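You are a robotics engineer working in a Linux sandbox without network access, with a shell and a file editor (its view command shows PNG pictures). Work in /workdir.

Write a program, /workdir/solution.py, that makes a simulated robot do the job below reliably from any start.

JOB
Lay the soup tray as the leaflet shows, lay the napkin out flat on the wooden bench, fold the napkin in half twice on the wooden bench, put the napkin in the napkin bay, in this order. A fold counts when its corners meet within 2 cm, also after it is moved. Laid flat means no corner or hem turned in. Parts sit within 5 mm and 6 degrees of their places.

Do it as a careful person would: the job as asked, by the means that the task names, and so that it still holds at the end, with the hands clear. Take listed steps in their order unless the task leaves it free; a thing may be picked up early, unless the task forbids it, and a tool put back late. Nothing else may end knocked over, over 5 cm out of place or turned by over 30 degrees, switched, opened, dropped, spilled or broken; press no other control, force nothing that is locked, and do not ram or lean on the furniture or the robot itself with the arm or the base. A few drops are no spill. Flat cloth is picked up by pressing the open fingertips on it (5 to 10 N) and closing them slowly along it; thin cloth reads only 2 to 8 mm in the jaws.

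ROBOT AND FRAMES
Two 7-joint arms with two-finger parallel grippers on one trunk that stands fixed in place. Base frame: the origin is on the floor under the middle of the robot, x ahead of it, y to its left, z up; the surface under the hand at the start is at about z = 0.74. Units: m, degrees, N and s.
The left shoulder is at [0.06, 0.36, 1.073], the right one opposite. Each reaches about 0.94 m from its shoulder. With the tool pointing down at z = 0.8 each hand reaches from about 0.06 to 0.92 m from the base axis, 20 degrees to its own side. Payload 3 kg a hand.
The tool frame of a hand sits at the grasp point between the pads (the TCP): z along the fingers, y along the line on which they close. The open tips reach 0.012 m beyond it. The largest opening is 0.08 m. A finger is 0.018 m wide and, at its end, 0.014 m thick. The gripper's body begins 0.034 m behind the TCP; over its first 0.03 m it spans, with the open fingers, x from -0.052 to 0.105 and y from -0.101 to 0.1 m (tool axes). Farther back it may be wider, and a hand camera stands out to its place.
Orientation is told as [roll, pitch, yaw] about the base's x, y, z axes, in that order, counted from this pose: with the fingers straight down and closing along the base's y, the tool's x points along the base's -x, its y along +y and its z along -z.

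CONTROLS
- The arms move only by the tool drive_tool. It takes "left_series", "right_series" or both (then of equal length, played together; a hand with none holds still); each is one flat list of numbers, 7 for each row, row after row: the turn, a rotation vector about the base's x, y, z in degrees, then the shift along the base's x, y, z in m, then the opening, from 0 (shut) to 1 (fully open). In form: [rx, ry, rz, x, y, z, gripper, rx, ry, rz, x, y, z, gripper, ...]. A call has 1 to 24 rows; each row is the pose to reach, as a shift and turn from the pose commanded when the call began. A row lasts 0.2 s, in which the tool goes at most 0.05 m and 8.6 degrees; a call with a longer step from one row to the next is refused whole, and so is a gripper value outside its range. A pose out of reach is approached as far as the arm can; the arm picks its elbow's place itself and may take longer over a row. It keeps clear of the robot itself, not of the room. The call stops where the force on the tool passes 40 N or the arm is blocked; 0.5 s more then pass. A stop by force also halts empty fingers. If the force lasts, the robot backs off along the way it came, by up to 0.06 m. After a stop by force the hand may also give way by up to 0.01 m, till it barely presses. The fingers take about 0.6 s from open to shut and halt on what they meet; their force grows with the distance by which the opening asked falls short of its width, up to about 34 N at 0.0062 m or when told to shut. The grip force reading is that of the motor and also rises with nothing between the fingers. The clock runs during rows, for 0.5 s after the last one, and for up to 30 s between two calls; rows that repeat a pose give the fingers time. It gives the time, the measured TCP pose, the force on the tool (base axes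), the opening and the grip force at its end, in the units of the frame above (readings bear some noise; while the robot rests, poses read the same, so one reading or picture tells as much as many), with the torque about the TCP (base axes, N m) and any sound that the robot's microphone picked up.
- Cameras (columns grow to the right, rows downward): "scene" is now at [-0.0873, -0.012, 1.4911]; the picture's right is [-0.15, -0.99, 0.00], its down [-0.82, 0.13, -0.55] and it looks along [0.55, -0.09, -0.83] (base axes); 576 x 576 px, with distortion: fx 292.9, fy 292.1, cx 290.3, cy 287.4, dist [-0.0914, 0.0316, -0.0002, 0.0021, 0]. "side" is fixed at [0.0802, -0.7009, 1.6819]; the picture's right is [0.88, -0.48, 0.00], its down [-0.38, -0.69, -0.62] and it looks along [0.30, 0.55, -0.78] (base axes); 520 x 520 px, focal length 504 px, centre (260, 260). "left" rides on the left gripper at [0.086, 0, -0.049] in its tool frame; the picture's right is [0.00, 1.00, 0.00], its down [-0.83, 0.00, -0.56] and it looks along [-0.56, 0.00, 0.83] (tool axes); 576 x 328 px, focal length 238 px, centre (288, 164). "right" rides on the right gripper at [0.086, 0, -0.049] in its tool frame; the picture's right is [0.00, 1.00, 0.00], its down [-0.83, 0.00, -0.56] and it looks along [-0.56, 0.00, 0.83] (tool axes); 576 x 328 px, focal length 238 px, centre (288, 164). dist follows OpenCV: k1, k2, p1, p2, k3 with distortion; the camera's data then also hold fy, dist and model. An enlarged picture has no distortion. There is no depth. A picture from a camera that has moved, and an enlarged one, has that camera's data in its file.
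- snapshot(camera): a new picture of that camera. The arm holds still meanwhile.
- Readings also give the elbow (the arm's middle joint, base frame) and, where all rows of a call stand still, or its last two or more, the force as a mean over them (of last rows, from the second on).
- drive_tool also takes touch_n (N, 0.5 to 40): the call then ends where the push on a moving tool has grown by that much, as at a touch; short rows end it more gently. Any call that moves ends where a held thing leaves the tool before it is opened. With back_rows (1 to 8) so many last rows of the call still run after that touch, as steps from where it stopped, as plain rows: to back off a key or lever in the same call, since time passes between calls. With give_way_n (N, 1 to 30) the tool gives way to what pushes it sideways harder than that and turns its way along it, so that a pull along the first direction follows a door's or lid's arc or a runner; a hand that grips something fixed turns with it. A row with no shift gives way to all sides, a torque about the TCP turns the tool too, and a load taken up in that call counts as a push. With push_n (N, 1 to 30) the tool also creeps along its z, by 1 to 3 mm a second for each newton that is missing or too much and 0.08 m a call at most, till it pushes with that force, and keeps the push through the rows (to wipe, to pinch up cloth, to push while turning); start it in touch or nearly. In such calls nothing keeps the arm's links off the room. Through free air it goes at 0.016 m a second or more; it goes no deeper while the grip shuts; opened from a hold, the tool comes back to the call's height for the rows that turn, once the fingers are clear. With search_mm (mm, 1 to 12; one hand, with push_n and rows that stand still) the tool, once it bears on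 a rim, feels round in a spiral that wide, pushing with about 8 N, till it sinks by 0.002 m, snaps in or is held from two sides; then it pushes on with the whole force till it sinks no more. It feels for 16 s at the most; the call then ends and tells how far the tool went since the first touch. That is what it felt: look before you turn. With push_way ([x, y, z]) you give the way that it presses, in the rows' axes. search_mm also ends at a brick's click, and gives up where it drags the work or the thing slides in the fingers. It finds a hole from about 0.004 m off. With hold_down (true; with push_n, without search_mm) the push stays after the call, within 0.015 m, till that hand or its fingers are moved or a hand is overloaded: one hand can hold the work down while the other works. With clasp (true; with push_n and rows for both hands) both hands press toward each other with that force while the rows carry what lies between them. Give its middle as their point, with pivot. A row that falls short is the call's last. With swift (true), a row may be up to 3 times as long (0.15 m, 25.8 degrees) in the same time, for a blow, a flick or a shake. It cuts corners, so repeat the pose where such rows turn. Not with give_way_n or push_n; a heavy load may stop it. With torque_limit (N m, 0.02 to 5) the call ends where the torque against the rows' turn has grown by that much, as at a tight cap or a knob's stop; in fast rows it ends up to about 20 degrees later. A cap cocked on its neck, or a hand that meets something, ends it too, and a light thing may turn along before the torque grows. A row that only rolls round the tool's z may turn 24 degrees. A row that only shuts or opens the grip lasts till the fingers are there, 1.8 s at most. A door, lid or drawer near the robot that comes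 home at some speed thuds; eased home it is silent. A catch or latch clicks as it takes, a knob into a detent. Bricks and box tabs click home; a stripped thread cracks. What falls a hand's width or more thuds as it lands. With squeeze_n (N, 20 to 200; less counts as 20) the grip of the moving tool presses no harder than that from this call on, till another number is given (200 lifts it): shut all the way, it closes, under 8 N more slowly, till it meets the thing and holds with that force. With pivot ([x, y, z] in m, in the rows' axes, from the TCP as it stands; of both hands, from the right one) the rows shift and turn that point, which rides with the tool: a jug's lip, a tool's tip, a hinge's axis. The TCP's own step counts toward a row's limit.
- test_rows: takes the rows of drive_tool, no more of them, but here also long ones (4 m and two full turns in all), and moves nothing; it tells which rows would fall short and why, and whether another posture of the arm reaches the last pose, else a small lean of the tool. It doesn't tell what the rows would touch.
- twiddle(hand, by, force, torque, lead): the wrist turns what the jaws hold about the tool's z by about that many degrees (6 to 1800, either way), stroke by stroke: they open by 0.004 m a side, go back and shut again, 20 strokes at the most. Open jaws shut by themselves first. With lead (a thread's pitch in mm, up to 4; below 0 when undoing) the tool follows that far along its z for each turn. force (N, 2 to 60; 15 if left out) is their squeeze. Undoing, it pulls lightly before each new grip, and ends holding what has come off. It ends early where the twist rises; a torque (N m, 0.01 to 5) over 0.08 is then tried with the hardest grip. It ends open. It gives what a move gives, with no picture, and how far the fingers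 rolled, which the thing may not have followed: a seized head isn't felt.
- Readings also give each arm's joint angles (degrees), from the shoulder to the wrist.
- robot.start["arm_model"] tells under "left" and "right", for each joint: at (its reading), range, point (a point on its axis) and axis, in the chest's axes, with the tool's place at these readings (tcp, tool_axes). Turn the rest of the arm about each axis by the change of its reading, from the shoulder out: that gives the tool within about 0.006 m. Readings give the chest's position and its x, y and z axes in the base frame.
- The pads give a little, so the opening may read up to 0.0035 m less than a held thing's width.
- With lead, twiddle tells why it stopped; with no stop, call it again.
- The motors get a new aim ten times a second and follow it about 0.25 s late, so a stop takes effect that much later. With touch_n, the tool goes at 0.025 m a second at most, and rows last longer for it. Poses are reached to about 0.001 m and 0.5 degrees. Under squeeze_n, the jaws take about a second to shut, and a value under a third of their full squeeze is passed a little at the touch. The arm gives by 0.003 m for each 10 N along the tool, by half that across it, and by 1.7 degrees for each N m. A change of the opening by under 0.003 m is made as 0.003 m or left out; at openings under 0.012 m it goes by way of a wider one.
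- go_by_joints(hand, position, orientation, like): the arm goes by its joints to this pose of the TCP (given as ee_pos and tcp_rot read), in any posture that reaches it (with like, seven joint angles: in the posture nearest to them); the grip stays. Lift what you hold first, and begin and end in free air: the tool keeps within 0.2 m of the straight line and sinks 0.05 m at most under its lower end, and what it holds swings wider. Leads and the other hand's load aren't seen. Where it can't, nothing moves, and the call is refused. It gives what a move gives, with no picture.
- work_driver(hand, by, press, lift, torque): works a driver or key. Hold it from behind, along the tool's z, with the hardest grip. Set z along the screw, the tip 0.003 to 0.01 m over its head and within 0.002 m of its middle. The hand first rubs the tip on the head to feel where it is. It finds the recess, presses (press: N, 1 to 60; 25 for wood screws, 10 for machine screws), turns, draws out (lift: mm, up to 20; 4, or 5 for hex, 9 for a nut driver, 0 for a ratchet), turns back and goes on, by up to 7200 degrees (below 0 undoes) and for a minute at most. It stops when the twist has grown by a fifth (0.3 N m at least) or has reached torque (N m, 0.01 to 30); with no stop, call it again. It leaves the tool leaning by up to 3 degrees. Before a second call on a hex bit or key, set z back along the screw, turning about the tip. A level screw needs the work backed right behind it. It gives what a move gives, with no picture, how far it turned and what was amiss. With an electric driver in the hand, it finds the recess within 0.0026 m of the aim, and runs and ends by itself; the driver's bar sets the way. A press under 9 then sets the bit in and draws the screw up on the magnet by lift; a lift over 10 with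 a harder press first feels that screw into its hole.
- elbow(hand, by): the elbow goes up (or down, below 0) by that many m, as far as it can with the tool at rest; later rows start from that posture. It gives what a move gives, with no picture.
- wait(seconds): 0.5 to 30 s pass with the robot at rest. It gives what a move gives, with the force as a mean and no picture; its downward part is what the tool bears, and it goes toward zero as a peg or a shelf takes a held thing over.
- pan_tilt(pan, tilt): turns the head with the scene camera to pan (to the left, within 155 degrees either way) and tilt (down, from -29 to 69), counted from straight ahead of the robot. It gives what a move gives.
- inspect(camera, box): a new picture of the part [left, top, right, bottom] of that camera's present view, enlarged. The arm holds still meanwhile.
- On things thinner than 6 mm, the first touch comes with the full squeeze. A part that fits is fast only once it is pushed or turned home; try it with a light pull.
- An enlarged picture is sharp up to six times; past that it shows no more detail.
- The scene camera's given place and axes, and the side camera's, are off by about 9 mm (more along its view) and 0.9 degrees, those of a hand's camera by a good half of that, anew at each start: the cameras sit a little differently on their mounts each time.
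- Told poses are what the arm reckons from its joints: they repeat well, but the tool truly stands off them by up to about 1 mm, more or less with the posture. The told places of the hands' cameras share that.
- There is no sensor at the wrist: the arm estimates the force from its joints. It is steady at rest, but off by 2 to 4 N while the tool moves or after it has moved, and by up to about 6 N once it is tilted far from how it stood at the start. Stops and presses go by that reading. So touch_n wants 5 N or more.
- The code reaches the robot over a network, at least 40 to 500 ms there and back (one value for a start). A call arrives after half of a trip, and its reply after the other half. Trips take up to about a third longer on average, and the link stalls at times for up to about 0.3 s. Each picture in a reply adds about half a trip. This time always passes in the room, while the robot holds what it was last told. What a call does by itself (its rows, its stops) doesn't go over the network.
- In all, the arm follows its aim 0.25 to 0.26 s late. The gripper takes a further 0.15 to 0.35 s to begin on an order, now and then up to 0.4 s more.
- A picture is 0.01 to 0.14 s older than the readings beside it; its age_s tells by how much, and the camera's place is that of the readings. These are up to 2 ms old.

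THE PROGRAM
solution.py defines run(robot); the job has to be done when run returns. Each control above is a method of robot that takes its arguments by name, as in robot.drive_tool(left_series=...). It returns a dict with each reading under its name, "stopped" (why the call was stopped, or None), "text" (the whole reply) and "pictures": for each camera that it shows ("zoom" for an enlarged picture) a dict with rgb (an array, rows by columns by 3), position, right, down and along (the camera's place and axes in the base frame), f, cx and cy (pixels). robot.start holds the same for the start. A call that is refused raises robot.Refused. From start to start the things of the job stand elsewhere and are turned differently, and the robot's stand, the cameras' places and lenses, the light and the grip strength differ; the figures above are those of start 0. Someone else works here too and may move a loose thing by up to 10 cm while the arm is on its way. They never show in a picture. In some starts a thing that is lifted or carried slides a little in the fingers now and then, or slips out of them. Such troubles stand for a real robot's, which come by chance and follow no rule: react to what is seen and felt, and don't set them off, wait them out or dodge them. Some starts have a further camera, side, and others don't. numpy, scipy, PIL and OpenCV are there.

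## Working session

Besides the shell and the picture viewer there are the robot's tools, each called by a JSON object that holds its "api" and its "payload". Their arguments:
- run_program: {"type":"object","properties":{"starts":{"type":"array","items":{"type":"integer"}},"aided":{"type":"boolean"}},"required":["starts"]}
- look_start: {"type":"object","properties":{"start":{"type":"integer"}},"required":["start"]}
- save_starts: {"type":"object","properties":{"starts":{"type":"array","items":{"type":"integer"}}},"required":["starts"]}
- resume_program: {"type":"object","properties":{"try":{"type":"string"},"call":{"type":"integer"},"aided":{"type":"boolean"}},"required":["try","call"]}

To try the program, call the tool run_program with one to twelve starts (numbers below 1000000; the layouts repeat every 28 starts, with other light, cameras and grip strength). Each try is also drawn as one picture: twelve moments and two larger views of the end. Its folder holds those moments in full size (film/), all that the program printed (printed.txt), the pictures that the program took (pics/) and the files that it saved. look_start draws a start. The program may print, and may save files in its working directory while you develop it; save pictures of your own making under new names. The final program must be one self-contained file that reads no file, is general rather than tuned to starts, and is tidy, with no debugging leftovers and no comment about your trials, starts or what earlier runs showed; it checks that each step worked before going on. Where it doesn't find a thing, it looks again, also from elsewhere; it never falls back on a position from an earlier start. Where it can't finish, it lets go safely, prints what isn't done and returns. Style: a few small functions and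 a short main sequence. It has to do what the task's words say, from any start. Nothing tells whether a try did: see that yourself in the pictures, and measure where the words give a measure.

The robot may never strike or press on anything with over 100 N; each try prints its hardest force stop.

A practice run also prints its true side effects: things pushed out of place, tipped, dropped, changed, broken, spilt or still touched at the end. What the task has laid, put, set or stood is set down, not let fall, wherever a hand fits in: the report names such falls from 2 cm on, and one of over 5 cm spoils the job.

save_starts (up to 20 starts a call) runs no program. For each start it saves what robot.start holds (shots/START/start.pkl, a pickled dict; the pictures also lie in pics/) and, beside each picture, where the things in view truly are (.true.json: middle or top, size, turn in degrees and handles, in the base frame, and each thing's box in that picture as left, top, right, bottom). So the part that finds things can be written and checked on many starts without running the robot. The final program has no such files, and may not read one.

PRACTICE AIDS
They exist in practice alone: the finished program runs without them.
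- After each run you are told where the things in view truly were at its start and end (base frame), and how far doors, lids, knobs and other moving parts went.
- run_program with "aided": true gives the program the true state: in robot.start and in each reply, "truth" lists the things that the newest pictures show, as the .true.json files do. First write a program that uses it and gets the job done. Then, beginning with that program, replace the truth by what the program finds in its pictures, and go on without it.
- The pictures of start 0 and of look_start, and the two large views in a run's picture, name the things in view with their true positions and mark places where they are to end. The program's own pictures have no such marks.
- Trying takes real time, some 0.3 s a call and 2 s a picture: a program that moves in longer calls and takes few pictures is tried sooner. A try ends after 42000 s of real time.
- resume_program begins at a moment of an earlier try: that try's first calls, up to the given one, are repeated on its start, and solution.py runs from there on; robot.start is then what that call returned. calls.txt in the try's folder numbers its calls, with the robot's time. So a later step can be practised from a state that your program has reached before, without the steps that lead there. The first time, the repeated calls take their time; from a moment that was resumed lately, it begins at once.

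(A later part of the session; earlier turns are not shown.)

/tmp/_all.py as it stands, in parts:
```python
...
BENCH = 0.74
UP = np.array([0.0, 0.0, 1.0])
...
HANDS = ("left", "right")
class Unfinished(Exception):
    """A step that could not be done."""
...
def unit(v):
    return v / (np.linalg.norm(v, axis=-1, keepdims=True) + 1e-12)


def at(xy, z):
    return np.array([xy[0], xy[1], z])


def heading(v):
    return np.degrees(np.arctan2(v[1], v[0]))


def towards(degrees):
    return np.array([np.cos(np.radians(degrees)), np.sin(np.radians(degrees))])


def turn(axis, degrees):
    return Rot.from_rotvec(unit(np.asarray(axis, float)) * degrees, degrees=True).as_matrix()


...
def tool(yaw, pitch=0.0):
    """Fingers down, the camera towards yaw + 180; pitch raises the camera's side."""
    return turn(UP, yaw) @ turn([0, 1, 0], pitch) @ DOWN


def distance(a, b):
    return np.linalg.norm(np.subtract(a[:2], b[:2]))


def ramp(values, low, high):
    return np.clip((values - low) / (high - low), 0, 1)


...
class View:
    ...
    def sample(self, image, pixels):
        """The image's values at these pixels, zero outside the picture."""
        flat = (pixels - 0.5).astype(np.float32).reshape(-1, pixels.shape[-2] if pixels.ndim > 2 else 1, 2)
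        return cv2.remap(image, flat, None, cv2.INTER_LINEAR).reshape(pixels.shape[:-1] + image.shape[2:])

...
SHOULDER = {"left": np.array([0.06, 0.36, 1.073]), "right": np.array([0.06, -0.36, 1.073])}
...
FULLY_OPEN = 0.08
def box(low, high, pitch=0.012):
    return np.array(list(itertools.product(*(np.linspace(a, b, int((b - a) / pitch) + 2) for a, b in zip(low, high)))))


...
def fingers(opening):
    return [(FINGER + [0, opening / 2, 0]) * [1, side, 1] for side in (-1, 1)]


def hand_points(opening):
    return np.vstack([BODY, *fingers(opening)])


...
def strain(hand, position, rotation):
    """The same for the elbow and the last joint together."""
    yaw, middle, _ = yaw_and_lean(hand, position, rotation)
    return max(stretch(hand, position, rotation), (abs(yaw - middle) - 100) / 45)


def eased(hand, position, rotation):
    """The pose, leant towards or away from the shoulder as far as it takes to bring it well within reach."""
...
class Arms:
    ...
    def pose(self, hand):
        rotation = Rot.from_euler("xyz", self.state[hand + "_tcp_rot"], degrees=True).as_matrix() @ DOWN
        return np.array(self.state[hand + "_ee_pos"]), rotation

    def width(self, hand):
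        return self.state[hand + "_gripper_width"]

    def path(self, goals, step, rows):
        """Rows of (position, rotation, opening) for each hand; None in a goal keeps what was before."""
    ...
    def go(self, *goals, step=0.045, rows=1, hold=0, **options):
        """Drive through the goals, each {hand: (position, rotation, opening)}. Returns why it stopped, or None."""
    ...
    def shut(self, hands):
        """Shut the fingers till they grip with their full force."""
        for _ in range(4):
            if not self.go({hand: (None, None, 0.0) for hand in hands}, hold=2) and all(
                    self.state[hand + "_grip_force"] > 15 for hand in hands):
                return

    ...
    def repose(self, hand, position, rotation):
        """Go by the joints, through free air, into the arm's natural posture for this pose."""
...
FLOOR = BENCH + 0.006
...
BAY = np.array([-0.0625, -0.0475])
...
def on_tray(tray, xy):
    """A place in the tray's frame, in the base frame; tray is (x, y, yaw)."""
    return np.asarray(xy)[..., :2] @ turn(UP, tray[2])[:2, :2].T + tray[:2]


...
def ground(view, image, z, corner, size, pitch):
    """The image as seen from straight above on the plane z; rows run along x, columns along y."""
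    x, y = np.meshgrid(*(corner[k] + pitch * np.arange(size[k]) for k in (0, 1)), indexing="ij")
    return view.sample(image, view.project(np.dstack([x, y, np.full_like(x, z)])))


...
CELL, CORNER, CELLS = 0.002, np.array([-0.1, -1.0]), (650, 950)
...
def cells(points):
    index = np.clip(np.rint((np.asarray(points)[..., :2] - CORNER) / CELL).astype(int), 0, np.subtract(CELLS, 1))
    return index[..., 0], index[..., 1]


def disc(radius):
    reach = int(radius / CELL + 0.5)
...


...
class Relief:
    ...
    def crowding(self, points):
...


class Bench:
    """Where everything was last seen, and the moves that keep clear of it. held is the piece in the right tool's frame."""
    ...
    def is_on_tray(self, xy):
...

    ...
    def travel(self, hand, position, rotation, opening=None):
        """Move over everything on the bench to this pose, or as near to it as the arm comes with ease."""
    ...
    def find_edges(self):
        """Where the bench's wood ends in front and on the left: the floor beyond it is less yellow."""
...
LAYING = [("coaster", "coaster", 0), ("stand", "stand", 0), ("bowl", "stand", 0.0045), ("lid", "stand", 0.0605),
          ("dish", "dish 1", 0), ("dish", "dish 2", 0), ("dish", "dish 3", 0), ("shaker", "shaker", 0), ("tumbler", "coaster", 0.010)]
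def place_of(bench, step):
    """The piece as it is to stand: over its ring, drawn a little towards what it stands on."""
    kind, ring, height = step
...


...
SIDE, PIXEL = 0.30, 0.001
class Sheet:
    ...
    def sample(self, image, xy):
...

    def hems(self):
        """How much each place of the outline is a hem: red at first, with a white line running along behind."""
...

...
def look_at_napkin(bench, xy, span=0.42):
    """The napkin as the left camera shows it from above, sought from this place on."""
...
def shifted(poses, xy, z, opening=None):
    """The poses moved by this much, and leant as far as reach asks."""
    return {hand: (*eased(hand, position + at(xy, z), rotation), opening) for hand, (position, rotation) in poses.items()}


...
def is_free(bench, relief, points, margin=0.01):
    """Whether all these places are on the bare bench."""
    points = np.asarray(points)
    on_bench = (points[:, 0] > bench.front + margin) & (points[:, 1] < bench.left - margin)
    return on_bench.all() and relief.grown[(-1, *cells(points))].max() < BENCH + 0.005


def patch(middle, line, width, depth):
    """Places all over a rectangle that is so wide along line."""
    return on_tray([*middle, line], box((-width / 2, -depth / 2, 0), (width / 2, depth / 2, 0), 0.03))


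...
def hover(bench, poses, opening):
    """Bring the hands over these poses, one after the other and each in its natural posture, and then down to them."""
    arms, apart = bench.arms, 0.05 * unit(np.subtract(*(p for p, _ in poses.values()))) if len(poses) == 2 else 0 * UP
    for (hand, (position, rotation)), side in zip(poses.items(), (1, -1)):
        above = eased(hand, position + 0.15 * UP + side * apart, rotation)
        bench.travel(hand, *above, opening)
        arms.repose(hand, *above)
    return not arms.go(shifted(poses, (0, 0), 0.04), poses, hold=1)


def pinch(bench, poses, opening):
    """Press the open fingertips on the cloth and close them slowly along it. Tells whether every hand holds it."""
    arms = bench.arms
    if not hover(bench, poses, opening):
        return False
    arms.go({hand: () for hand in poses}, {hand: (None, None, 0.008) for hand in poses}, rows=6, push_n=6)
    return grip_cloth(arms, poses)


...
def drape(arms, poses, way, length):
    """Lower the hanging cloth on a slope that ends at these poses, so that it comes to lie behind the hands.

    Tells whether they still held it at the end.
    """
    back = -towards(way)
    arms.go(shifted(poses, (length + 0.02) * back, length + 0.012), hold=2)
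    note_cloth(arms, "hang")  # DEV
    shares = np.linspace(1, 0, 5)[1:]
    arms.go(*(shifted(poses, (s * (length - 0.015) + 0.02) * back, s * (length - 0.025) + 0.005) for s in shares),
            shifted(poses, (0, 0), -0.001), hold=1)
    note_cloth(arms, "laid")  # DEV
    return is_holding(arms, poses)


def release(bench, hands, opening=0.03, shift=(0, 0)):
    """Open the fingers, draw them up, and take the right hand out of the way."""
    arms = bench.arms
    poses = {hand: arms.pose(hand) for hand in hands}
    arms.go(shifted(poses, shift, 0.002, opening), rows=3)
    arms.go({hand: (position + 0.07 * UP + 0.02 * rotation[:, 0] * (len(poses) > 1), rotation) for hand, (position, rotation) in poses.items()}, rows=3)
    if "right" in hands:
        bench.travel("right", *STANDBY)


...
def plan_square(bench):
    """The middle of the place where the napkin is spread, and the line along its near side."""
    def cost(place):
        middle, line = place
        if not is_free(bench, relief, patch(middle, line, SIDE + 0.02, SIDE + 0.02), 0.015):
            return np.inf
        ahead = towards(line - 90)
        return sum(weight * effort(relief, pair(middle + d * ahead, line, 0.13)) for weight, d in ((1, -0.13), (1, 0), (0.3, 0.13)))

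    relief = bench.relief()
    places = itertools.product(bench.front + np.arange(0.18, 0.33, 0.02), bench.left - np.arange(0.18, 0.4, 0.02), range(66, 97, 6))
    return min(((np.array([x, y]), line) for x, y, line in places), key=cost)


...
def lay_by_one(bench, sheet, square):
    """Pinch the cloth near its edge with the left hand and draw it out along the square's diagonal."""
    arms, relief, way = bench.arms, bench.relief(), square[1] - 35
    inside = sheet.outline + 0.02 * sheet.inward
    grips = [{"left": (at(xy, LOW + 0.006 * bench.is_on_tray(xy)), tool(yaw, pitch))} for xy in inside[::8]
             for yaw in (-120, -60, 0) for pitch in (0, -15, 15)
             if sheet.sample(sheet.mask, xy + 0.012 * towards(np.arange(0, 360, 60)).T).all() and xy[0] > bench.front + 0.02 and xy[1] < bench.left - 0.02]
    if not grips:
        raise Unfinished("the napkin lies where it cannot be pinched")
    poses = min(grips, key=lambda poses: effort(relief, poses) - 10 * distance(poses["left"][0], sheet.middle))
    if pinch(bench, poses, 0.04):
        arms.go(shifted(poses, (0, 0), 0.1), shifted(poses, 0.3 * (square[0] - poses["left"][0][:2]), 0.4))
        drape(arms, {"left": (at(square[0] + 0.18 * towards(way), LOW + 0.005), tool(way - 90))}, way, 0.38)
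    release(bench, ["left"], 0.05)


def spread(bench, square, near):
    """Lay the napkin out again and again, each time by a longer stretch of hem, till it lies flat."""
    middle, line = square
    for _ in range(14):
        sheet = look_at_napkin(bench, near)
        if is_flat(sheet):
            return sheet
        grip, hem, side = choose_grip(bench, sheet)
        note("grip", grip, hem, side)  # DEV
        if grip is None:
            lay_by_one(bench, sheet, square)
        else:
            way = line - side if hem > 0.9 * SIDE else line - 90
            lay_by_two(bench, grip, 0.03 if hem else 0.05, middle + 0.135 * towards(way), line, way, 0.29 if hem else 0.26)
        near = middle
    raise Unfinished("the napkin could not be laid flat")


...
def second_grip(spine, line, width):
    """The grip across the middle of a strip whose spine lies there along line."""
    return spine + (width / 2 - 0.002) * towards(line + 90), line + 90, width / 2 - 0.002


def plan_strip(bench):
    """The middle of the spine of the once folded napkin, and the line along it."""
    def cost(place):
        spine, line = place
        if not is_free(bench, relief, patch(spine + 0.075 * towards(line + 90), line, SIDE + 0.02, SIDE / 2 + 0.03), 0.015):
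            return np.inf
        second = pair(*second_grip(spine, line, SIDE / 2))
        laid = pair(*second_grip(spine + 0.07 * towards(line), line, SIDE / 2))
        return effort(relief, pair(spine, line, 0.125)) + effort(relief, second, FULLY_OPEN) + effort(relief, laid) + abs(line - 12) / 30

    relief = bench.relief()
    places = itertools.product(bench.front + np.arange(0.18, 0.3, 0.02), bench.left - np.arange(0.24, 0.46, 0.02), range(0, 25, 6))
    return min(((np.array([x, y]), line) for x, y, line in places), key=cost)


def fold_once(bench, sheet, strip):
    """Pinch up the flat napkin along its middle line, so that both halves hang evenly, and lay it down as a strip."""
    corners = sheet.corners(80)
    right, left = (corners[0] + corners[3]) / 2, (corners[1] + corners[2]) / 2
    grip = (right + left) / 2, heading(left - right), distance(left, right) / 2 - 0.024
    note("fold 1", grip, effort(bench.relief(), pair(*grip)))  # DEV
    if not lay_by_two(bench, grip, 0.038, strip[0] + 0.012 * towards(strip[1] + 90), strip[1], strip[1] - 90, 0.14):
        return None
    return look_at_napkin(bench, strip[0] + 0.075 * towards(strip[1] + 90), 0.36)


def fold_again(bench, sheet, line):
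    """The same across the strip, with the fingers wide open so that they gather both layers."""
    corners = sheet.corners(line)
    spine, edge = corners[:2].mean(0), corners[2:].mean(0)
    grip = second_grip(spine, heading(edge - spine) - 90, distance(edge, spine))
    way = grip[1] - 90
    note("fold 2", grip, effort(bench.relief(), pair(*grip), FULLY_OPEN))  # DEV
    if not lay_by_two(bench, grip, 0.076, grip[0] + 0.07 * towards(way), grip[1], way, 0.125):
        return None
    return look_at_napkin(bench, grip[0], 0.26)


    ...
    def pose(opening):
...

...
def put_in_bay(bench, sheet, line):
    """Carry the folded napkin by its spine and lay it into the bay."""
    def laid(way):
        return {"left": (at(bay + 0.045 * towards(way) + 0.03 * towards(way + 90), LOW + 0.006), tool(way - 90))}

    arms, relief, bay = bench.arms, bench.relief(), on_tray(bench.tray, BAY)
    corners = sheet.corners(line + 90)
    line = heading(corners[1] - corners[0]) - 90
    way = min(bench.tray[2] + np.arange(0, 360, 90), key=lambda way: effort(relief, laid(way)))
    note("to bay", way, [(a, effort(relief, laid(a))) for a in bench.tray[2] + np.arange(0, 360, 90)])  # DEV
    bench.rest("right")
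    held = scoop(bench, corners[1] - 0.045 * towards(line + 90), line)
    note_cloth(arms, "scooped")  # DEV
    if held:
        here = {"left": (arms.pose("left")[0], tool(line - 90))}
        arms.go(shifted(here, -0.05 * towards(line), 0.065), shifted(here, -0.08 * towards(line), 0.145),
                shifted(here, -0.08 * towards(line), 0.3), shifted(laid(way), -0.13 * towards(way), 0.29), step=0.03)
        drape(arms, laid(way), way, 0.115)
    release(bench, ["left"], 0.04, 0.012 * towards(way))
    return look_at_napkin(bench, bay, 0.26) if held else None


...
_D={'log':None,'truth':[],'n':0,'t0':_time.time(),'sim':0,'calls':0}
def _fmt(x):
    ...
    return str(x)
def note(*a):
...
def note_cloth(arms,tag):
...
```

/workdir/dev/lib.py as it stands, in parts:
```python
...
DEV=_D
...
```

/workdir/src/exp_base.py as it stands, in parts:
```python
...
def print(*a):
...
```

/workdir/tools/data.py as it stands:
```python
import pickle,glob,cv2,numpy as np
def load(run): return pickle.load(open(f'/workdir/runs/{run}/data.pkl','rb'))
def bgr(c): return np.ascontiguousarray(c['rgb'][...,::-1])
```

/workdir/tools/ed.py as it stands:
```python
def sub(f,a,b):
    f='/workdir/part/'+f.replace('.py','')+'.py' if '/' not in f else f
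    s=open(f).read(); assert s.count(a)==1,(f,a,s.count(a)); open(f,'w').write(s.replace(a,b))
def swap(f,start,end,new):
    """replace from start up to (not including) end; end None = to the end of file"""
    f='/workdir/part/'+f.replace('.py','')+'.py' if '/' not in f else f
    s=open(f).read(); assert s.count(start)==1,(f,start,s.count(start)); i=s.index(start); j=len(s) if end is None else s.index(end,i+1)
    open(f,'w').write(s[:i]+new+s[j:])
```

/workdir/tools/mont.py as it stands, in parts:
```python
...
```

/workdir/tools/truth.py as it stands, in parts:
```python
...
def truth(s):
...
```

View /workdir/view/a.png

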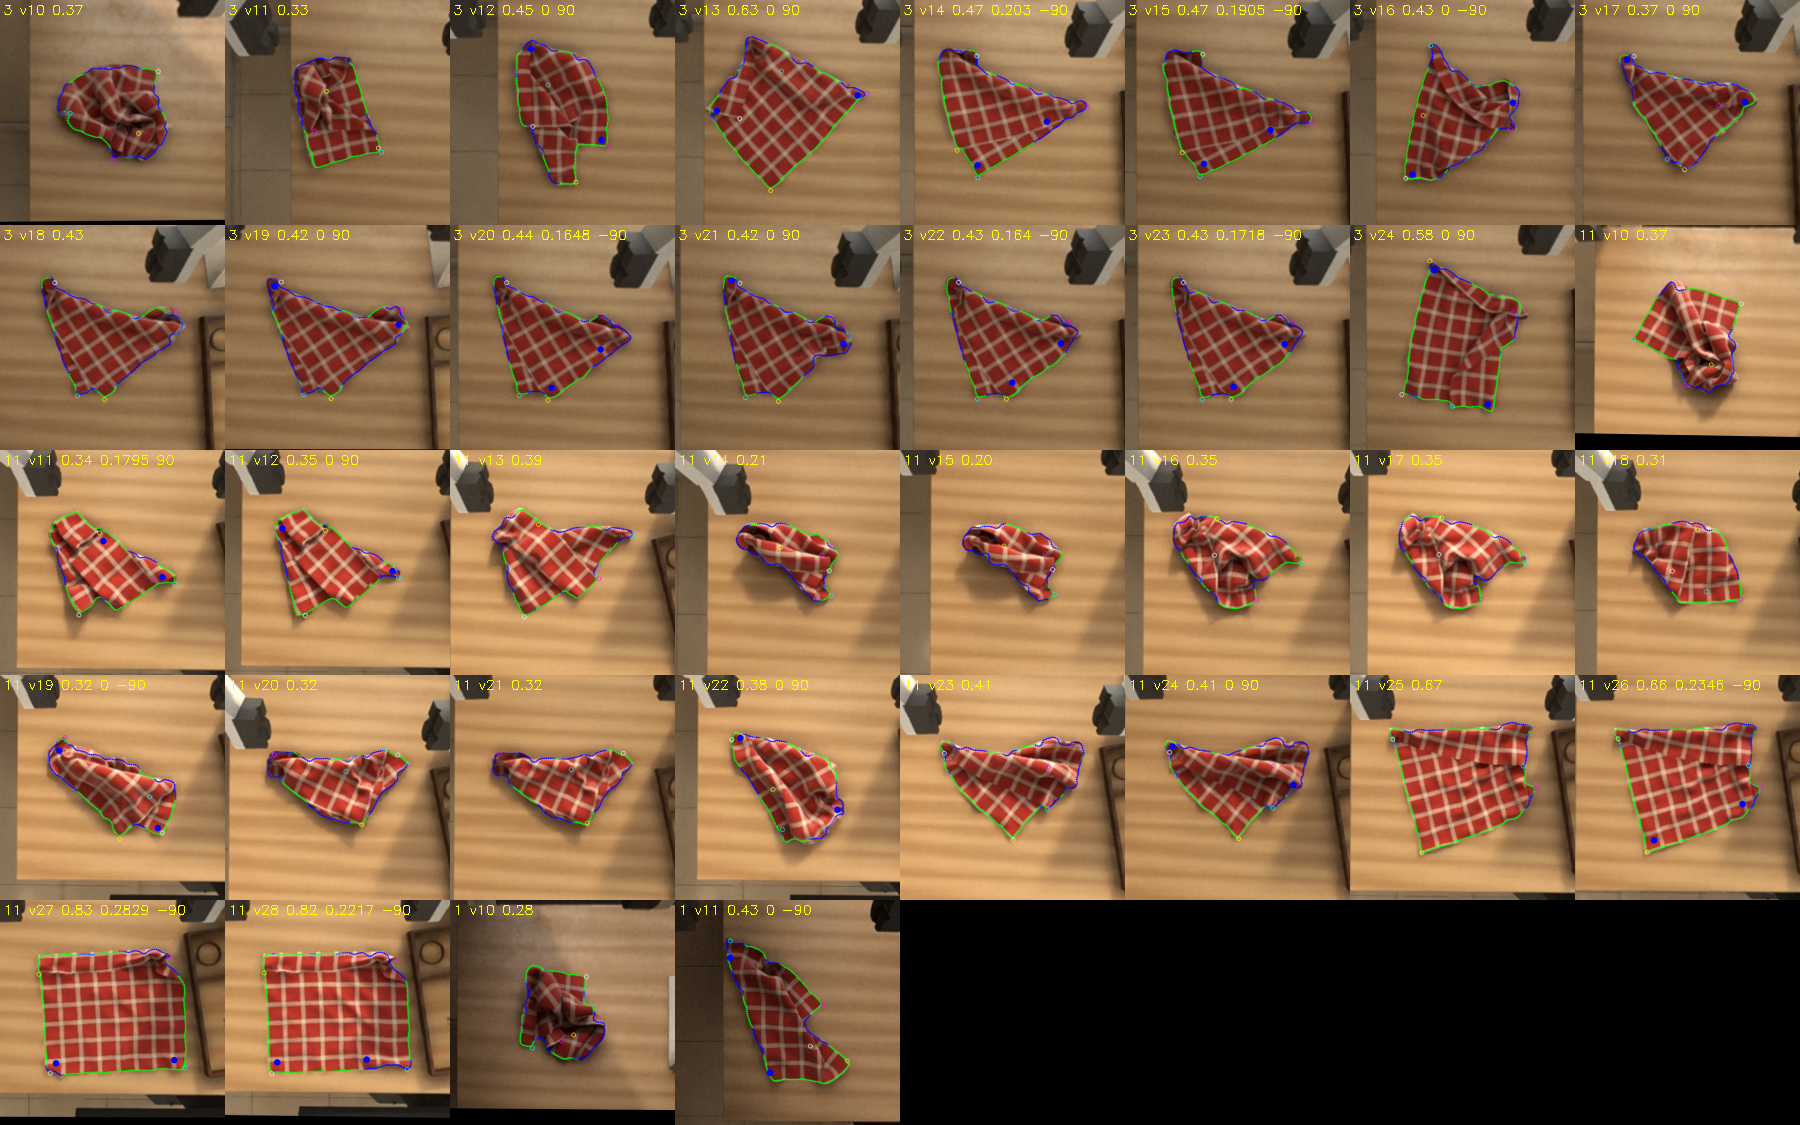

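```bash
cd /workdir && cp part/80_folding.py /tmp/80_old.py && python - <<'E'
import sys; sys.path.insert(0,'/workdir/tools')
from ed import sub,swap
swap('50_bench','    def find_edges','    def follow_tray','''    def find_edges(self):
        """Where the bench ends in front and on the left: lines that two views agree on, with less yellow beyond."""
        corner, step, rises = np.array([0.18, self.tray[1] + 0.26]), np.repeat([-1.0, 1.0], 4), []
        for middle in ((0.25, 0.1), (0.32, 0.18)):
            view = self.view("left", corner + middle, 0.45, 0, 0)
            yellow = ground(view, view.tint.sum(2), BENCH, corner, (170, 260), CELL)
            rises.append([np.correlate(np.median(yellow[:110, :130], axis=1), step), np.correlate(np.median(yellow[90:], axis=0), -step)])
        self.front, self.left = corner + CELL * np.array([np.minimum(*rise).argmax() + 4 for rise in zip(*rises)])
        note("edges", self.front, self.left)  # DEV

''')
sub('70_napkin','''    def corners(self, line):''','''    def grain(self):
        """How much each place of the outline runs along the lines of the pattern."""
        dx, dy = np.gradient(cv2.GaussianBlur(self.white, (0, 0), 2)) * cv2.erode(self.mask, disc(0.012))
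        size, bearing = np.hypot(dx, dy), 4 * np.arctan2(dy, dx)
        total, cos, sin = (self.sample(cv2.GaussianBlur(size * part, (0, 0), 12), self.outline + 0.02 * self.inward)
                           for part in (1, np.cos(bearing), np.sin(bearing)))
        bearing = 4 * np.arctan2(*gaussian_filter1d(self.inward, 3, axis=0, mode="wrap").T[::-1])
        return ramp((cos * np.cos(bearing) + sin * np.sin(bearing)) / (total + 1e-6), 0.1, 0.5)

    def corners(self, line):''')
E
cat > part/80_folding.py <<'E'


# ---------------------------------------------------------------- handling the napkin

LOW, LEAN = BENCH + 0.023, 15
STANDBY = (np.array([0.38, -0.18, 1.03]), tool(60))
KNOB = dict(inset=10, ends=0.035, inset1=0.014, grab=0.05, push=12)  # DEV


class Grip:
    """Both hands on a line from right to left, half a span from its middle, leaning apart and closing across it."""

    def __init__(self, middle, line, half, lean=LEAN):
        self.middle, self.line, self.half, self.lean = np.asarray(middle), line, half, lean
        self.ends = middle + half * np.outer([1, -1], towards(line))
        self.poses = {hand: (at(end - side * 0.0056 * towards(line), LOW), tool(line + 90 + 90 * side, -lean))
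                      for hand, side, end in zip(HANDS, (1, -1), self.ends)}

    def to(self, middle, line):
        return Grip(middle, line, self.half, self.lean)

    def __str__(self):  # DEV
        return _fmt((self.middle, self.line, self.half))  # DEV


def shifted(poses, xy, z):
    """The poses moved by this much, and leant as far as reach asks."""
    return {hand: eased(hand, position + at(xy, z), rotation) for hand, (position, rotation) in poses.items()}


def cleared(relief, poses):
    """The poses, raised together till the hands are clear of everything."""
    rise = max(relief.rise(hand_points(0.04) @ rotation.T + position)[1] for position, rotation in poses.values())
    return shifted(poses, (0, 0), max(rise + 0.004, 0))


def effort(relief, poses, opening=0.04):
    """The cost of pressing in these poses, by room, by reach and by how stiff an arm is close to its shoulder."""
    cost = 0
    for hand, (position, rotation) in poses.items():
        strained = strain(hand, position, rotation)
        cost += relief.crowding(hand_points(opening) @ rotation.T + position) + 2 * strained ** 2 + 40 * max(strained - 0.9, 0)
        cost += 200 * max(0.355 - distance(position - 0.207 * rotation[:, 2], SHOULDER[hand]), 0)
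    return cost


def is_free(bench, relief, points, margin):
    """Whether all these places are on the bare bench."""
    on_bench = (points[:, 0] > bench.front + margin) & (points[:, 1] < bench.left - margin)
    return on_bench.all() and relief.grown[(-1, *cells(points))].max() < BENCH + 0.005


def patch(middle, line, width, depth):
    """Places all over a rectangle that is so wide along line."""
    return on_tray([*middle, line], box((-width / 2, -depth / 2, 0), (width / 2, depth / 2, 0), 0.03))


def empty_hands(arms, hands):
    return [hand for hand in hands if arms.width(hand) < 0.0006]


def hover(bench, poses, opening):
    """Bring the hands over these poses, one after the other and each in its natural posture, and then down to them."""
    arms, middle = bench.arms, np.mean([position for position, _ in poses.values()], axis=0)
    for hand, (position, rotation) in poses.items():
        above = eased(hand, position + 0.15 * UP + 0.05 * unit(position - middle), rotation)
        try:
            bench.travel(hand, *above, opening)
        except Unfinished:
            return False
        arms.repose(hand, *above)
    return not arms.go(shifted(poses, (0, 0), 0.04), poses, hold=1)


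def grip_cloth(arms, hands):
    """Ease off the bench and shut the fingers. Returns the hands that are empty."""
    arms.go({hand: (arms.pose(hand)[0] + 0.001 * UP, None, 0.0) for hand in hands}, hold=2)
    weak = [hand for hand in hands if arms.state[hand + "_grip_force"] < 15 and not empty_hands(arms, [hand])]
    if weak:
        arms.go({hand: (arms.pose(hand)[0] + 0.002 * UP,) for hand in hands}, hold=3)
    return empty_hands(arms, hands)


def pinch(bench, poses, opening):
    """Press the open fingertips on the cloth and close them slowly along it. Tells whether every hand holds it."""
    arms, empty = bench.arms, list(poses)
    if not hover(bench, poses, opening):
        return False
    for wider in (min(opening + 0.014, FULLY_OPEN), None):
        arms.go({hand: () for hand in empty}, {hand: (None, None, 0.008) for hand in empty}, rows=6, push_n=6)
        empty = grip_cloth(arms, empty)
        if not empty or not wider:
            return not empty
        note("pinch again", empty)  # DEV
        arms.go({hand: poses[hand] for hand in empty}, {hand: (None, None, wider) for hand in empty}, rows=2, hold=1)


def drape(bench, poses, way, length):
    """Lower the hanging cloth on a slope that ends at these poses, so that it comes to lie behind the hands.

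    Tells whether they still held it at the end.
    """
    arms, relief, back = bench.arms, bench.relief(), -towards(way)
    arms.go(shifted(poses, (length + 0.02) * back, length + 0.012), hold=2)
    note_cloth(arms, "hang")  # DEV
    slope = [((s * (length - 0.015) + 0.02) * back, s * (length - 0.025) + 0.005) for s in (0.75, 0.5, 0.25, 0)]
    arms.go(*(cleared(relief, shifted(poses, *step)) for step in slope + [((0, 0), -0.001)]), hold=1)
    note_cloth(arms, "laid")  # DEV
    return not empty_hands(arms, poses)


def release(bench, hands, opening=0.03):
    """Open the fingers, draw them up, and take the right hand out of the way."""
    arms = bench.arms
    poses = {hand: arms.pose(hand) for hand in hands}
    arms.go({hand: (position + 0.002 * UP, None, opening) for hand, (position, _) in poses.items()}, rows=3)
    arms.go({hand: (position + 0.06 * UP - 0.02 * rotation[:, 2],) for hand, (position, rotation) in poses.items()}, rows=3)
    note_cloth(arms, "released")  # DEV
    if "right" in hands:
        bench.travel("right", *STANDBY)


def carry(bench, start, end, way, length, floor=0.0):
    """Lift the cloth that both hands hold, swing it round, and lay it out along way with the hands ending at end."""
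    arms, height, goal = bench.arms, length + 0.03, end.middle - (length + 0.02) * towards(way)
    arms.go(shifted(start.poses, (0, 0), 0.05), shifted(start.poses, (0, 0), height + 0.125 * (floor > 0)), step=0.035)
    shares = np.linspace(0, 1, int(abs(end.line - start.line) / 15) + 2)[1:]
    grips = [start.to(start.middle + s * (goal - start.middle), start.line + s * (end.line - start.line)) for s in shares]
    arms.go(*(shifted(grip.poses, (0, 0), height + 0.125 * (floor > 0)) for grip in grips), step=0.04)
    return drape(bench, shifted(end.poses, (0, 0), floor), way, length)


def lay_by_two(bench, start, opening, end, way, length):
    """Pinch the cloth with both hands and lay it out anew. Tells whether they held it throughout."""
    done = pinch(bench, start.poses, opening)
    note_cloth(bench.arms, "pinched")  # DEV
    done = done and carry(bench, start, end, way, length)
    release(bench, HANDS)
    return done


# ---------------------------------------------------------------- spreading the napkin

def plan_square(bench):
    """The middle of the place where the napkin is spread, and the line along its near side."""
    def cost(place):
        middle, line = place
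        if not is_free(bench, relief, patch(middle, line, SIDE + 0.02, SIDE + 0.02), 0.025):
            return np.inf
        ahead = towards(line - 90)
        return sum(weight * effort(relief, Grip(middle + d * ahead, line, 0.12).poses) for weight, d in ((1, -0.14), (1, 0), (0.3, 0.13)))

    relief = bench.relief()
    places = itertools.product(bench.front + np.arange(0.19, 0.35, 0.02), bench.left - np.arange(0.19, 0.41, 0.02), range(90, 65, -6))
    return min(((np.array([x, y]), line) for x, y, line in places), key=cost)


def is_flat(sheet):
    sides = np.linalg.norm(np.diff(sheet.corners(90)[[0, 1, 2, 3, 0]], axis=0), axis=1) if sheet.share > 0.9 else [0]
    gaps = np.linalg.norm(sheet.corners(90)[:, None] - sheet.outline, axis=2).min(1) if sheet.share > 0.9 else [1]
    note("flat?", sheet.share, np.array(sides), np.array(gaps), sheet.hems().mean())  # DEV
    return sheet.share > 0.95 and min(sides) > 0.96 * SIDE and max(gaps) < 0.013 and sheet.hems().mean() > 0.75


def choose_grip(bench, sheet, tried):
    """Two places for the hands, not tried lately: far apart on one hem if possible, else at the two ends of the cloth.

    Returns the grip, the length of the hem (0 if none) and the side of the grip's line, +90 or -90, on which the cloth lies.
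    """
    relief, outline, count = bench.relief(), sheet.outline, len(sheet.outline)
    first, steps = (index.ravel() for index in np.mgrid[0:count:2, 40:count // 2 + 1:2])
    chords = np.linalg.norm(outline[(first + steps) % count] - outline[first], axis=1)
    sums = np.cumsum(np.tile(np.maximum(sheet.hems(), 0.65 * sheet.grain()), 2))
    straight = (0.004 * steps < 1.03 * chords) & (chords < 1.04 * SIDE)
    hem = straight * ramp((sums[first + steps] - sums[first]) / steps, 0.35, 0.95)
    for k in np.argsort(-chords * (1 + 3 * hem))[:2500]:
        edge, inset = hem[k] > 0.25, int(np.clip((steps[k] - 36) / 2, 2, KNOB["inset"]))
        a, b = outline[(first[k] + np.array([inset, steps[k] - inset] if edge else [0, steps[k]])) % count]
        a, b = (a, b) + (0.02 * unit(b - a)[::-1] * [-1, 1] if edge else KNOB["ends"] * unit(b - a) * [[1], [-1]])
        grip = Grip((a + b) / 2, (heading(b - a) + 20) % 180 - 20, distance(a, b) / 2)
        if not (0 < grip.line < 135 and grip.half > 0.07) or any(abs(grip.ends - ends).max() < 0.025 for ends in tried):
            continue
        if sheet.sample(sheet.mask, grip.ends).all() and is_free(bench, relief, grip.ends, 0.03) and effort(relief, grip.poses) < 8:
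            return grip, chords[k] * edge, 90 * np.sign(towards(grip.line) @ (b - a))
    return None, 0, 0


def lay_by_one(bench, sheet, square, tried):
    """Pinch the cloth near its edge with the left hand and draw it out along the square's diagonal."""
    arms, relief, way = bench.arms, bench.relief(), square[1] + 145
    places = [xy for xy in (sheet.outline + KNOB["ends"] * sheet.inward)[::6]
              if sheet.sample(sheet.mask, xy + 0.012 * towards(np.arange(0, 360, 60)).T).all()
              and xy[0] > bench.front + 0.03 and xy[1] < bench.left - 0.03 and all(abs(xy - ends).max() > 0.025 for ends in tried)]
    grips = [{"left": (at(xy, LOW + 0.008 * bench.is_on_tray(xy)), tool(yaw, pitch))}
             for xy in places or [sheet.middle] for yaw in (-120, -60, 0) for pitch in (0, -15, 15)]
    poses = min(grips, key=lambda poses: effort(relief, poses) - 10 * distance(poses["left"][0], sheet.middle))
    note("by one", poses["left"][0], effort(relief, poses))  # DEV
    if pinch(bench, poses, 0.04):
        arms.go(shifted(poses, (0, 0), 0.1), shifted(poses, 0.3 * (square[0] - poses["left"][0][:2]), 0.4))
        drape(bench, {"left": (at(square[0] + 0.17 * towards(way), LOW + 0.005), tool(way - 270))}, way, 0.37)
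    release(bench, ["left"], 0.05)
    return [poses["left"][0][:2]]


def spread(bench, square, near):
    """Lay the napkin out again and again, each time by a longer stretch of hem, till it lies flat."""
    (middle, line), tried = square, []
    for _ in range(16):
        sheet = look_at_napkin(bench, near)
        if is_flat(sheet):
            return sheet
        grip, hem, side = choose_grip(bench, sheet, tried)
        note("grip", grip, hem, side)  # DEV
        if grip is None:
            tried = tried[-2:] + lay_by_one(bench, sheet, square, tried)
        else:
            way = line - (side if hem > 0.9 * SIDE else 90 if hem else -90)
            end = grip.to(middle + 0.135 * towards(way), line)
            lay_by_two(bench, grip, 0.03 if hem else 0.05, end, way, 0.29 if hem else 0.26)
            tried = tried[-2:] + [grip.ends] + [end.ends] * (hem < 0.9 * SIDE)
        near = middle
        if _D["sim"] > 700: break  # DEV
    raise Unfinished("the napkin could not be laid flat")


# ---------------------------------------------------------------- folding the napkin

def second_grip(spine, line, width):
    """The grip across the middle of a strip whose spine lies there along line."""
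    return Grip(spine + 0.067 * towards(line + 90), line + 90, 0.068)


def plan_strip(bench):
    """The middle of the spine of the once folded napkin, and the line along it."""
    def cost(place):
        spine, line = place
        if not is_free(bench, relief, patch(spine + 0.075 * towards(line + 90), line, SIDE + 0.02, SIDE / 2 + 0.03), 0.025):
            return np.inf
        grips = Grip(spine, line, 0.135, 5), second_grip(spine, line, SIDE / 2), second_grip(spine + 0.07 * towards(line), line, SIDE / 2)
        return sum(effort(relief, grip.poses, FULLY_OPEN) for grip in grips) + abs(line - 12) / 30

    relief = bench.relief()
    places = itertools.product(bench.front + np.arange(0.19, 0.32, 0.02), bench.left - np.arange(0.25, 0.47, 0.02), range(0, 25, 6))
    return min(((np.array([x, y]), line) for x, y, line in places), key=cost)


def fold_once(bench, sheet, strip):
    """Pinch up the flat napkin along its middle line, so that both halves hang evenly, and lay it down as a strip."""
    corners, (spine, line) = sheet.corners(80), strip
    right, left = (corners[0] + corners[3]) / 2, (corners[1] + corners[2]) / 2
    grip = Grip((right + left) / 2, heading(left - right), distance(left, right) / 2 - KNOB["inset1"], 5)
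    note("fold 1", grip, effort(bench.relief(), grip.poses))  # DEV
    if not lay_by_two(bench, grip, 0.038, grip.to(spine + 0.012 * towards(line + 90), line), line - 90, 0.14):
        return None
    return look_at_napkin(bench, spine + 0.075 * towards(line + 90), 0.36)


def fold_again(bench, sheet, line):
    """The same across the strip, with the fingers wide open so that they gather both layers."""
    corners = sheet.corners(line)
    spine, edge = corners[:2].mean(0), corners[2:].mean(0)
    grip = second_grip(spine, heading(edge - spine) - 90, distance(edge, spine))
    way = grip.line - 90
    note("fold 2", grip, effort(bench.relief(), grip.poses, FULLY_OPEN))  # DEV
    if not lay_by_two(bench, grip, 0.076, grip.to(grip.middle + 0.07 * towards(way), grip.line), way, 0.125):
        return None
    return look_at_napkin(bench, grip.middle, 0.26)


def scoop(bench, grip):
    """Take all layers at the spine: one finger of each hand presses on the cloth and stays, the other sweeps in from beyond."""
    def poses(opening, sunk):
        tip = min(np.arcsin(0.002 / (opening + 0.014)), np.radians(4))
        shift = at((opening / 2 + 0.012 * np.sin(tip)) * towards(grip.line - 90), (opening / 2 + 0.014) * np.sin(tip))
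        return {hand: (position + shift + sunk[hand], turn(at(towards(grip.line), 0), np.degrees(tip)) @ rotation, opening)
                for hand, (position, rotation) in grip.poses.items()}

    arms, wide = bench.arms, KNOB["grab"] + 0.012
    above = poses(wide, dict.fromkeys(HANDS, 0))
    if not hover(bench, {hand: pose[:2] for hand, pose in above.items()}, wide):
        return False
    arms.go({hand: () for hand in HANDS}, rows=6, push_n=6)
    sunk = {hand: arms.pose(hand)[0] - above[hand][0] for hand in HANDS}
    note_cloth(arms, "touched")  # DEV
    arms.go(*(poses(opening, sunk) for opening in np.linspace(wide, 0.012, 9)), rows=2, push_n=KNOB["push"])
    return not grip_cloth(arms, HANDS)


def plan_bay(bench, grip):
    """Where the hands end, and the way that they go, to lay the folded napkin into the bay."""
    def cost(option):
        end, way = option
        rises = [cleared(relief, poses)["left"][0][2] - poses["left"][0][2]
                 for poses in (shifted(end.poses, -back * towards(way), 0.006 + 0.8 * back) for back in (0, 0.04, 0.08))]
        return 300 * max(rises) + effort(relief, shifted(end.poses, (0, 0), 0.15)) + abs(end.line - 90) / 100

    relief, bay = bench.relief(), on_tray(bench.tray, BAY)
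    options = [(grip.to(bay + 0.033 * towards(way), line), way) for way in bench.tray[2] + np.arange(0, 360, 90)
               for line in (way + 110 + np.array([0, 180])) % 360 - 20 if line < 200]
    note("bay", [(str(option[0]), option[1], cost(option)) for option in options])  # DEV
    return min(options, key=cost)


def put_in_bay(bench, sheet, line):
    """Carry the folded napkin by its spine and lay it into the bay."""
    corners = sheet.corners(line + 90)
    line = heading(corners[1] - corners[0])
    grip = Grip(corners[:2].mean(0) + KNOB["grab"] * towards(line + 90), line, 0.068)
    note("fold 3", grip, effort(bench.relief(), grip.poses))  # DEV
    held = scoop(bench, grip)
    note_cloth(bench.arms, "scooped")  # DEV
    held = held and carry(bench, grip, *plan_bay(bench, grip), 0.155 - KNOB["grab"] + 0.005, FLOOR - BENCH)
    release(bench, HANDS, 0.04)
    return look_at_napkin(bench, on_tray(bench.tray, BAY), 0.26) if held else None
E
cat > dev/plan2.py <<'E'
exec(open('/workdir/dev/lib.py').read())
def true_bench(s):
    T={t['name']:t for t in truth(s)}
    b=Bench(None); tr,lf,be=T['soup tray'],T['tray leaflet'],T['wooden bench']
    b.tray=np.r_[tr['centre'][:2],tr['yaw']]; b.leaflet=np.r_[lf['centre'][:2]-.0965*towards(lf['yaw']+90),lf['yaw']+90]
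    b.front=be['top'][0]-.40; b.left=be['top'][1]+.69
    for step in LAYING: b.pieces.append(place_of(b,step))
    return b
if __name__=='__main__':
  os.environ['OFFLINE']='0'
  for s in map(int,sys.argv[1:]):
    b=true_bench(s); t=time.time(); r=b.relief()
    (m,l),(sp,ls)=plan_square(b),plan_strip(b)
    e,w=plan_bay(b,Grip(m,90,.068)); P=shifted(e.poses,(0,0),.006)
    print(s,'sq',m,l,*['%.1f'%effort(r,Grip(m+d*towards(l-90),l,.12).poses) for d in (-.14,0,.13)],'strip',sp,ls,'%.1f %.1f'%(effort(r,Grip(sp,ls,.135,5).poses),effort(r,second_grip(sp,ls,.15).poses,.08)),
      'bay',e,'way %.0f rel %.0f rise %.0f eff %.1f'%(w,w-b.tray[2],1000*(cleared(r,P)['left'][0][2]-P['left'][0][2]),effort(r,shifted(e.poses,(0,0),.15))),'%.1fs'%(time.time()-t))
E
python dev/plan2.py $(seq 0 27)
```

```text
0 sq [0.46 0.36] 72 0.0 0.0 0.0 strip [0.46 0.18] 12 0.1 0.0 bay ([0.5333 -0.0662] 89 0.068) way 359 rel 180 rise 1 eff 0.0 3.0s
1 sq [0.48 0.24] 66 0.0 0.0 0.0 strip [0.52 0.1 ] 12 0.0 0.0 bay ([0.5298 -0.1022] 92 0.068) way 2 rel 180 rise 1 eff 0.0 1.5s
2 sq [0.51 0.34] 72 0.0 0.0 0.0 strip [0.51 0.2 ] 18 0.3 0.0 bay ([0.4065 -0.0355] 0 0.068) way 90 rel 180 rise 1 eff 0.0 2.0s
3 sq [0.51 0.33] 84 0.0 0.0 1.2 strip [0.49 0.21] 6 0.3 0.0 bay ([0.4396 0.0239] 3 0.068) way 93 rel 180 rise 1 eff 0.0 1.9s
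4 sq [0.46 0.36] 72 0.0 0.0 0.0 strip [0.46 0.2 ] 12 0.1 0.0 bay ([0.3595 0.0255] 180 0.068) way 90 rel 180 rise 1 eff 0.0 1.6s
5 sq [0.46 0.36] 72 0.0 0.0 24.3 strip [0.44 0.22] 6 0.3 0.0 bay ([0.383 0.0033] 175 0.068) way 85 rel 180 rise 1 eff 0.0 1.3s
6 sq [0.46 0.36] 72 0.0 0.0 0.0 strip [0.46 0.22] 12 0.1 0.0 bay ([0.4185 0.0236] 173 0.068) way 83 rel 180 rise 1 eff 0.0 2.0s
7 sq [0.48 0.24] 66 0.0 0.0 0.0 strip [0.46 0.1 ] 12 0.0 0.0 bay ([0.5299 -0.1917] 84 0.068) way 354 rel 180 rise 1 eff 0.0 2.1s
8 sq [0.51 0.31] 72 0.0 0.0 0.0 strip [0.53 0.13] 12 0.0 0.0 bay ([0.5604 -0.0542] 103 0.068) way 13 rel 180 rise 1 eff 0.0 2.4s
9 sq [0.48 0.29] 66 0.0 0.0 0.3 strip [0.46 0.15] 12 0.0 0.0 bay ([0.4045 -0.0364] 173 0.068) way 83 rel 180 rise 1 eff 0.0 1.8s
10 sq [0.48 0.36] 78 0.0 0.0 0.2 strip [0.46 0.22] 12 0.1 0.3 bay ([0.3662 0.0307] 11 0.068) way 101 rel 180 rise 1 eff 0.0 1.7s
11 sq [0.46 0.46] 84 0.0 0.9 33.3 strip [0.42 0.36] 0 3.0 1.1 bay ([0.3684 0.151] 15 0.068) way 105 rel 180 rise 1 eff 0.0 1.0s
12 sq [0.46 0.36] 72 0.0 0.0 0.0 strip [0.46 0.18] 12 0.1 0.0 bay ([0.342 -0.1286] 95 0.068) way 185 rel 180 rise 1 eff 4.8 1.8s
13 sq [0.48 0.38] 84 0.0 0.0 1.9 strip [0.44 0.26] 6 0.5 0.0 bay ([0.5044 -0.1179] 177 0.068) way 267 rel 180 rise 1 eff 0.1 1.2s
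14 sq [0.51 0.31] 72 0.0 0.0 0.0 strip [0.51 0.13] 12 0.0 0.0 bay ([0.456 -0.0602] 171 0.068) way 81 rel 180 rise 1 eff 0.0 1.5s
15 sq [0.46 0.36] 72 0.0 0.0 0.0 strip [0.44 0.26] 6 0.5 0.0 bay ([0.5295 0.0295] 90 0.068) way 360 rel 180 rise 1 eff 0.0 1.2s
16 sq [0.51 0.35] 72 0.0 0.0 0.1 strip [0.51 0.19] 12 0.1 0.0 bay ([0.4358 0.0147] 1 0.068) way 91 rel 180 rise 1 eff 0.0 1.8s
17 sq [0.5  0.34] 78 0.0 0.0 0.5 strip [0.44 0.26] 6 0.5 0.0 bay ([0.3777 0.0789] -6 0.068) way 84 rel 180 rise 1 eff 0.3 1.2s
18 sq [0.46 0.36] 72 0.0 0.0 0.0 strip [0.44 0.24] 6 0.4 0.0 bay ([0.5267 0.0152] 91 0.068) way 1 rel 180 rise 1 eff 0.0 1.9s
19 sq [0.51 0.26] 78 0.0 0.0 0.0 strip [0.51 0.12] 12 0.0 0.0 bay ([0.4487 -0.0671] 174 0.068) way 84 rel 180 rise 1 eff 0.0 1.2s
20 sq [0.46 0.36] 72 0.0 0.0 0.0 strip [0.46 0.18] 12 0.1 0.0 bay ([0.3535 -0.0015] 0 0.068) way 90 rel 180 rise 1 eff 0.1 2.4s
21 sq [0.5  0.36] 78 0.0 0.0 0.6 strip [0.46 0.24] 12 0.2 0.0 bay ([0.5094 -0.1398] 10 0.068) way 280 rel 180 rise 1 eff 0.1 2.1s
22 sq [0.51 0.36] 72 0.0 0.0 0.3 strip [0.49 0.22] 6 0.3 0.0 bay ([0.5523 -0.1764] 17 0.068) way 287 rel 180 rise 1 eff 1.0 2.2s
23 sq [0.51 0.31] 72 0.0 0.0 0.0 strip [0.51 0.15] 12 0.0 0.0 bay ([0.5526 -0.237] 15 0.068) way 285 rel 180 rise 3 eff 1.0 1.9s
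24 sq [0.52 0.26] 78 0.0 0.0 0.0 strip [0.46 0.14] 12 0.0 0.0 bay ([0.3797 -0.049] 8 0.068) way 98 rel 180 rise 1 eff 0.2 2.1s
25 sq [0.51 0.33] 84 0.0 0.0 0.9 strip [0.49 0.21] 6 0.3 0.0 bay ([0.5596 -0.179] 185 0.068) way 275 rel 180 rise 1 eff 0.5 1.3s
26 sq [0.52 0.34] 72 0.0 0.0 0.1 strip [0.46 0.24] 12 0.2 0.0 bay ([0.3632 0.051] 7 0.068) way 97 rel 180 rise 1 eff 0.0 2.4s
27 sq [0.48 0.31] 72 0.0 0.0 0.0 strip [0.46 0.13] 12 0.0 0.0 bay ([0.3628 -0.0583] 181 0.068) way 91 rel 180 rise 1 eff 0.1 1.7s
```

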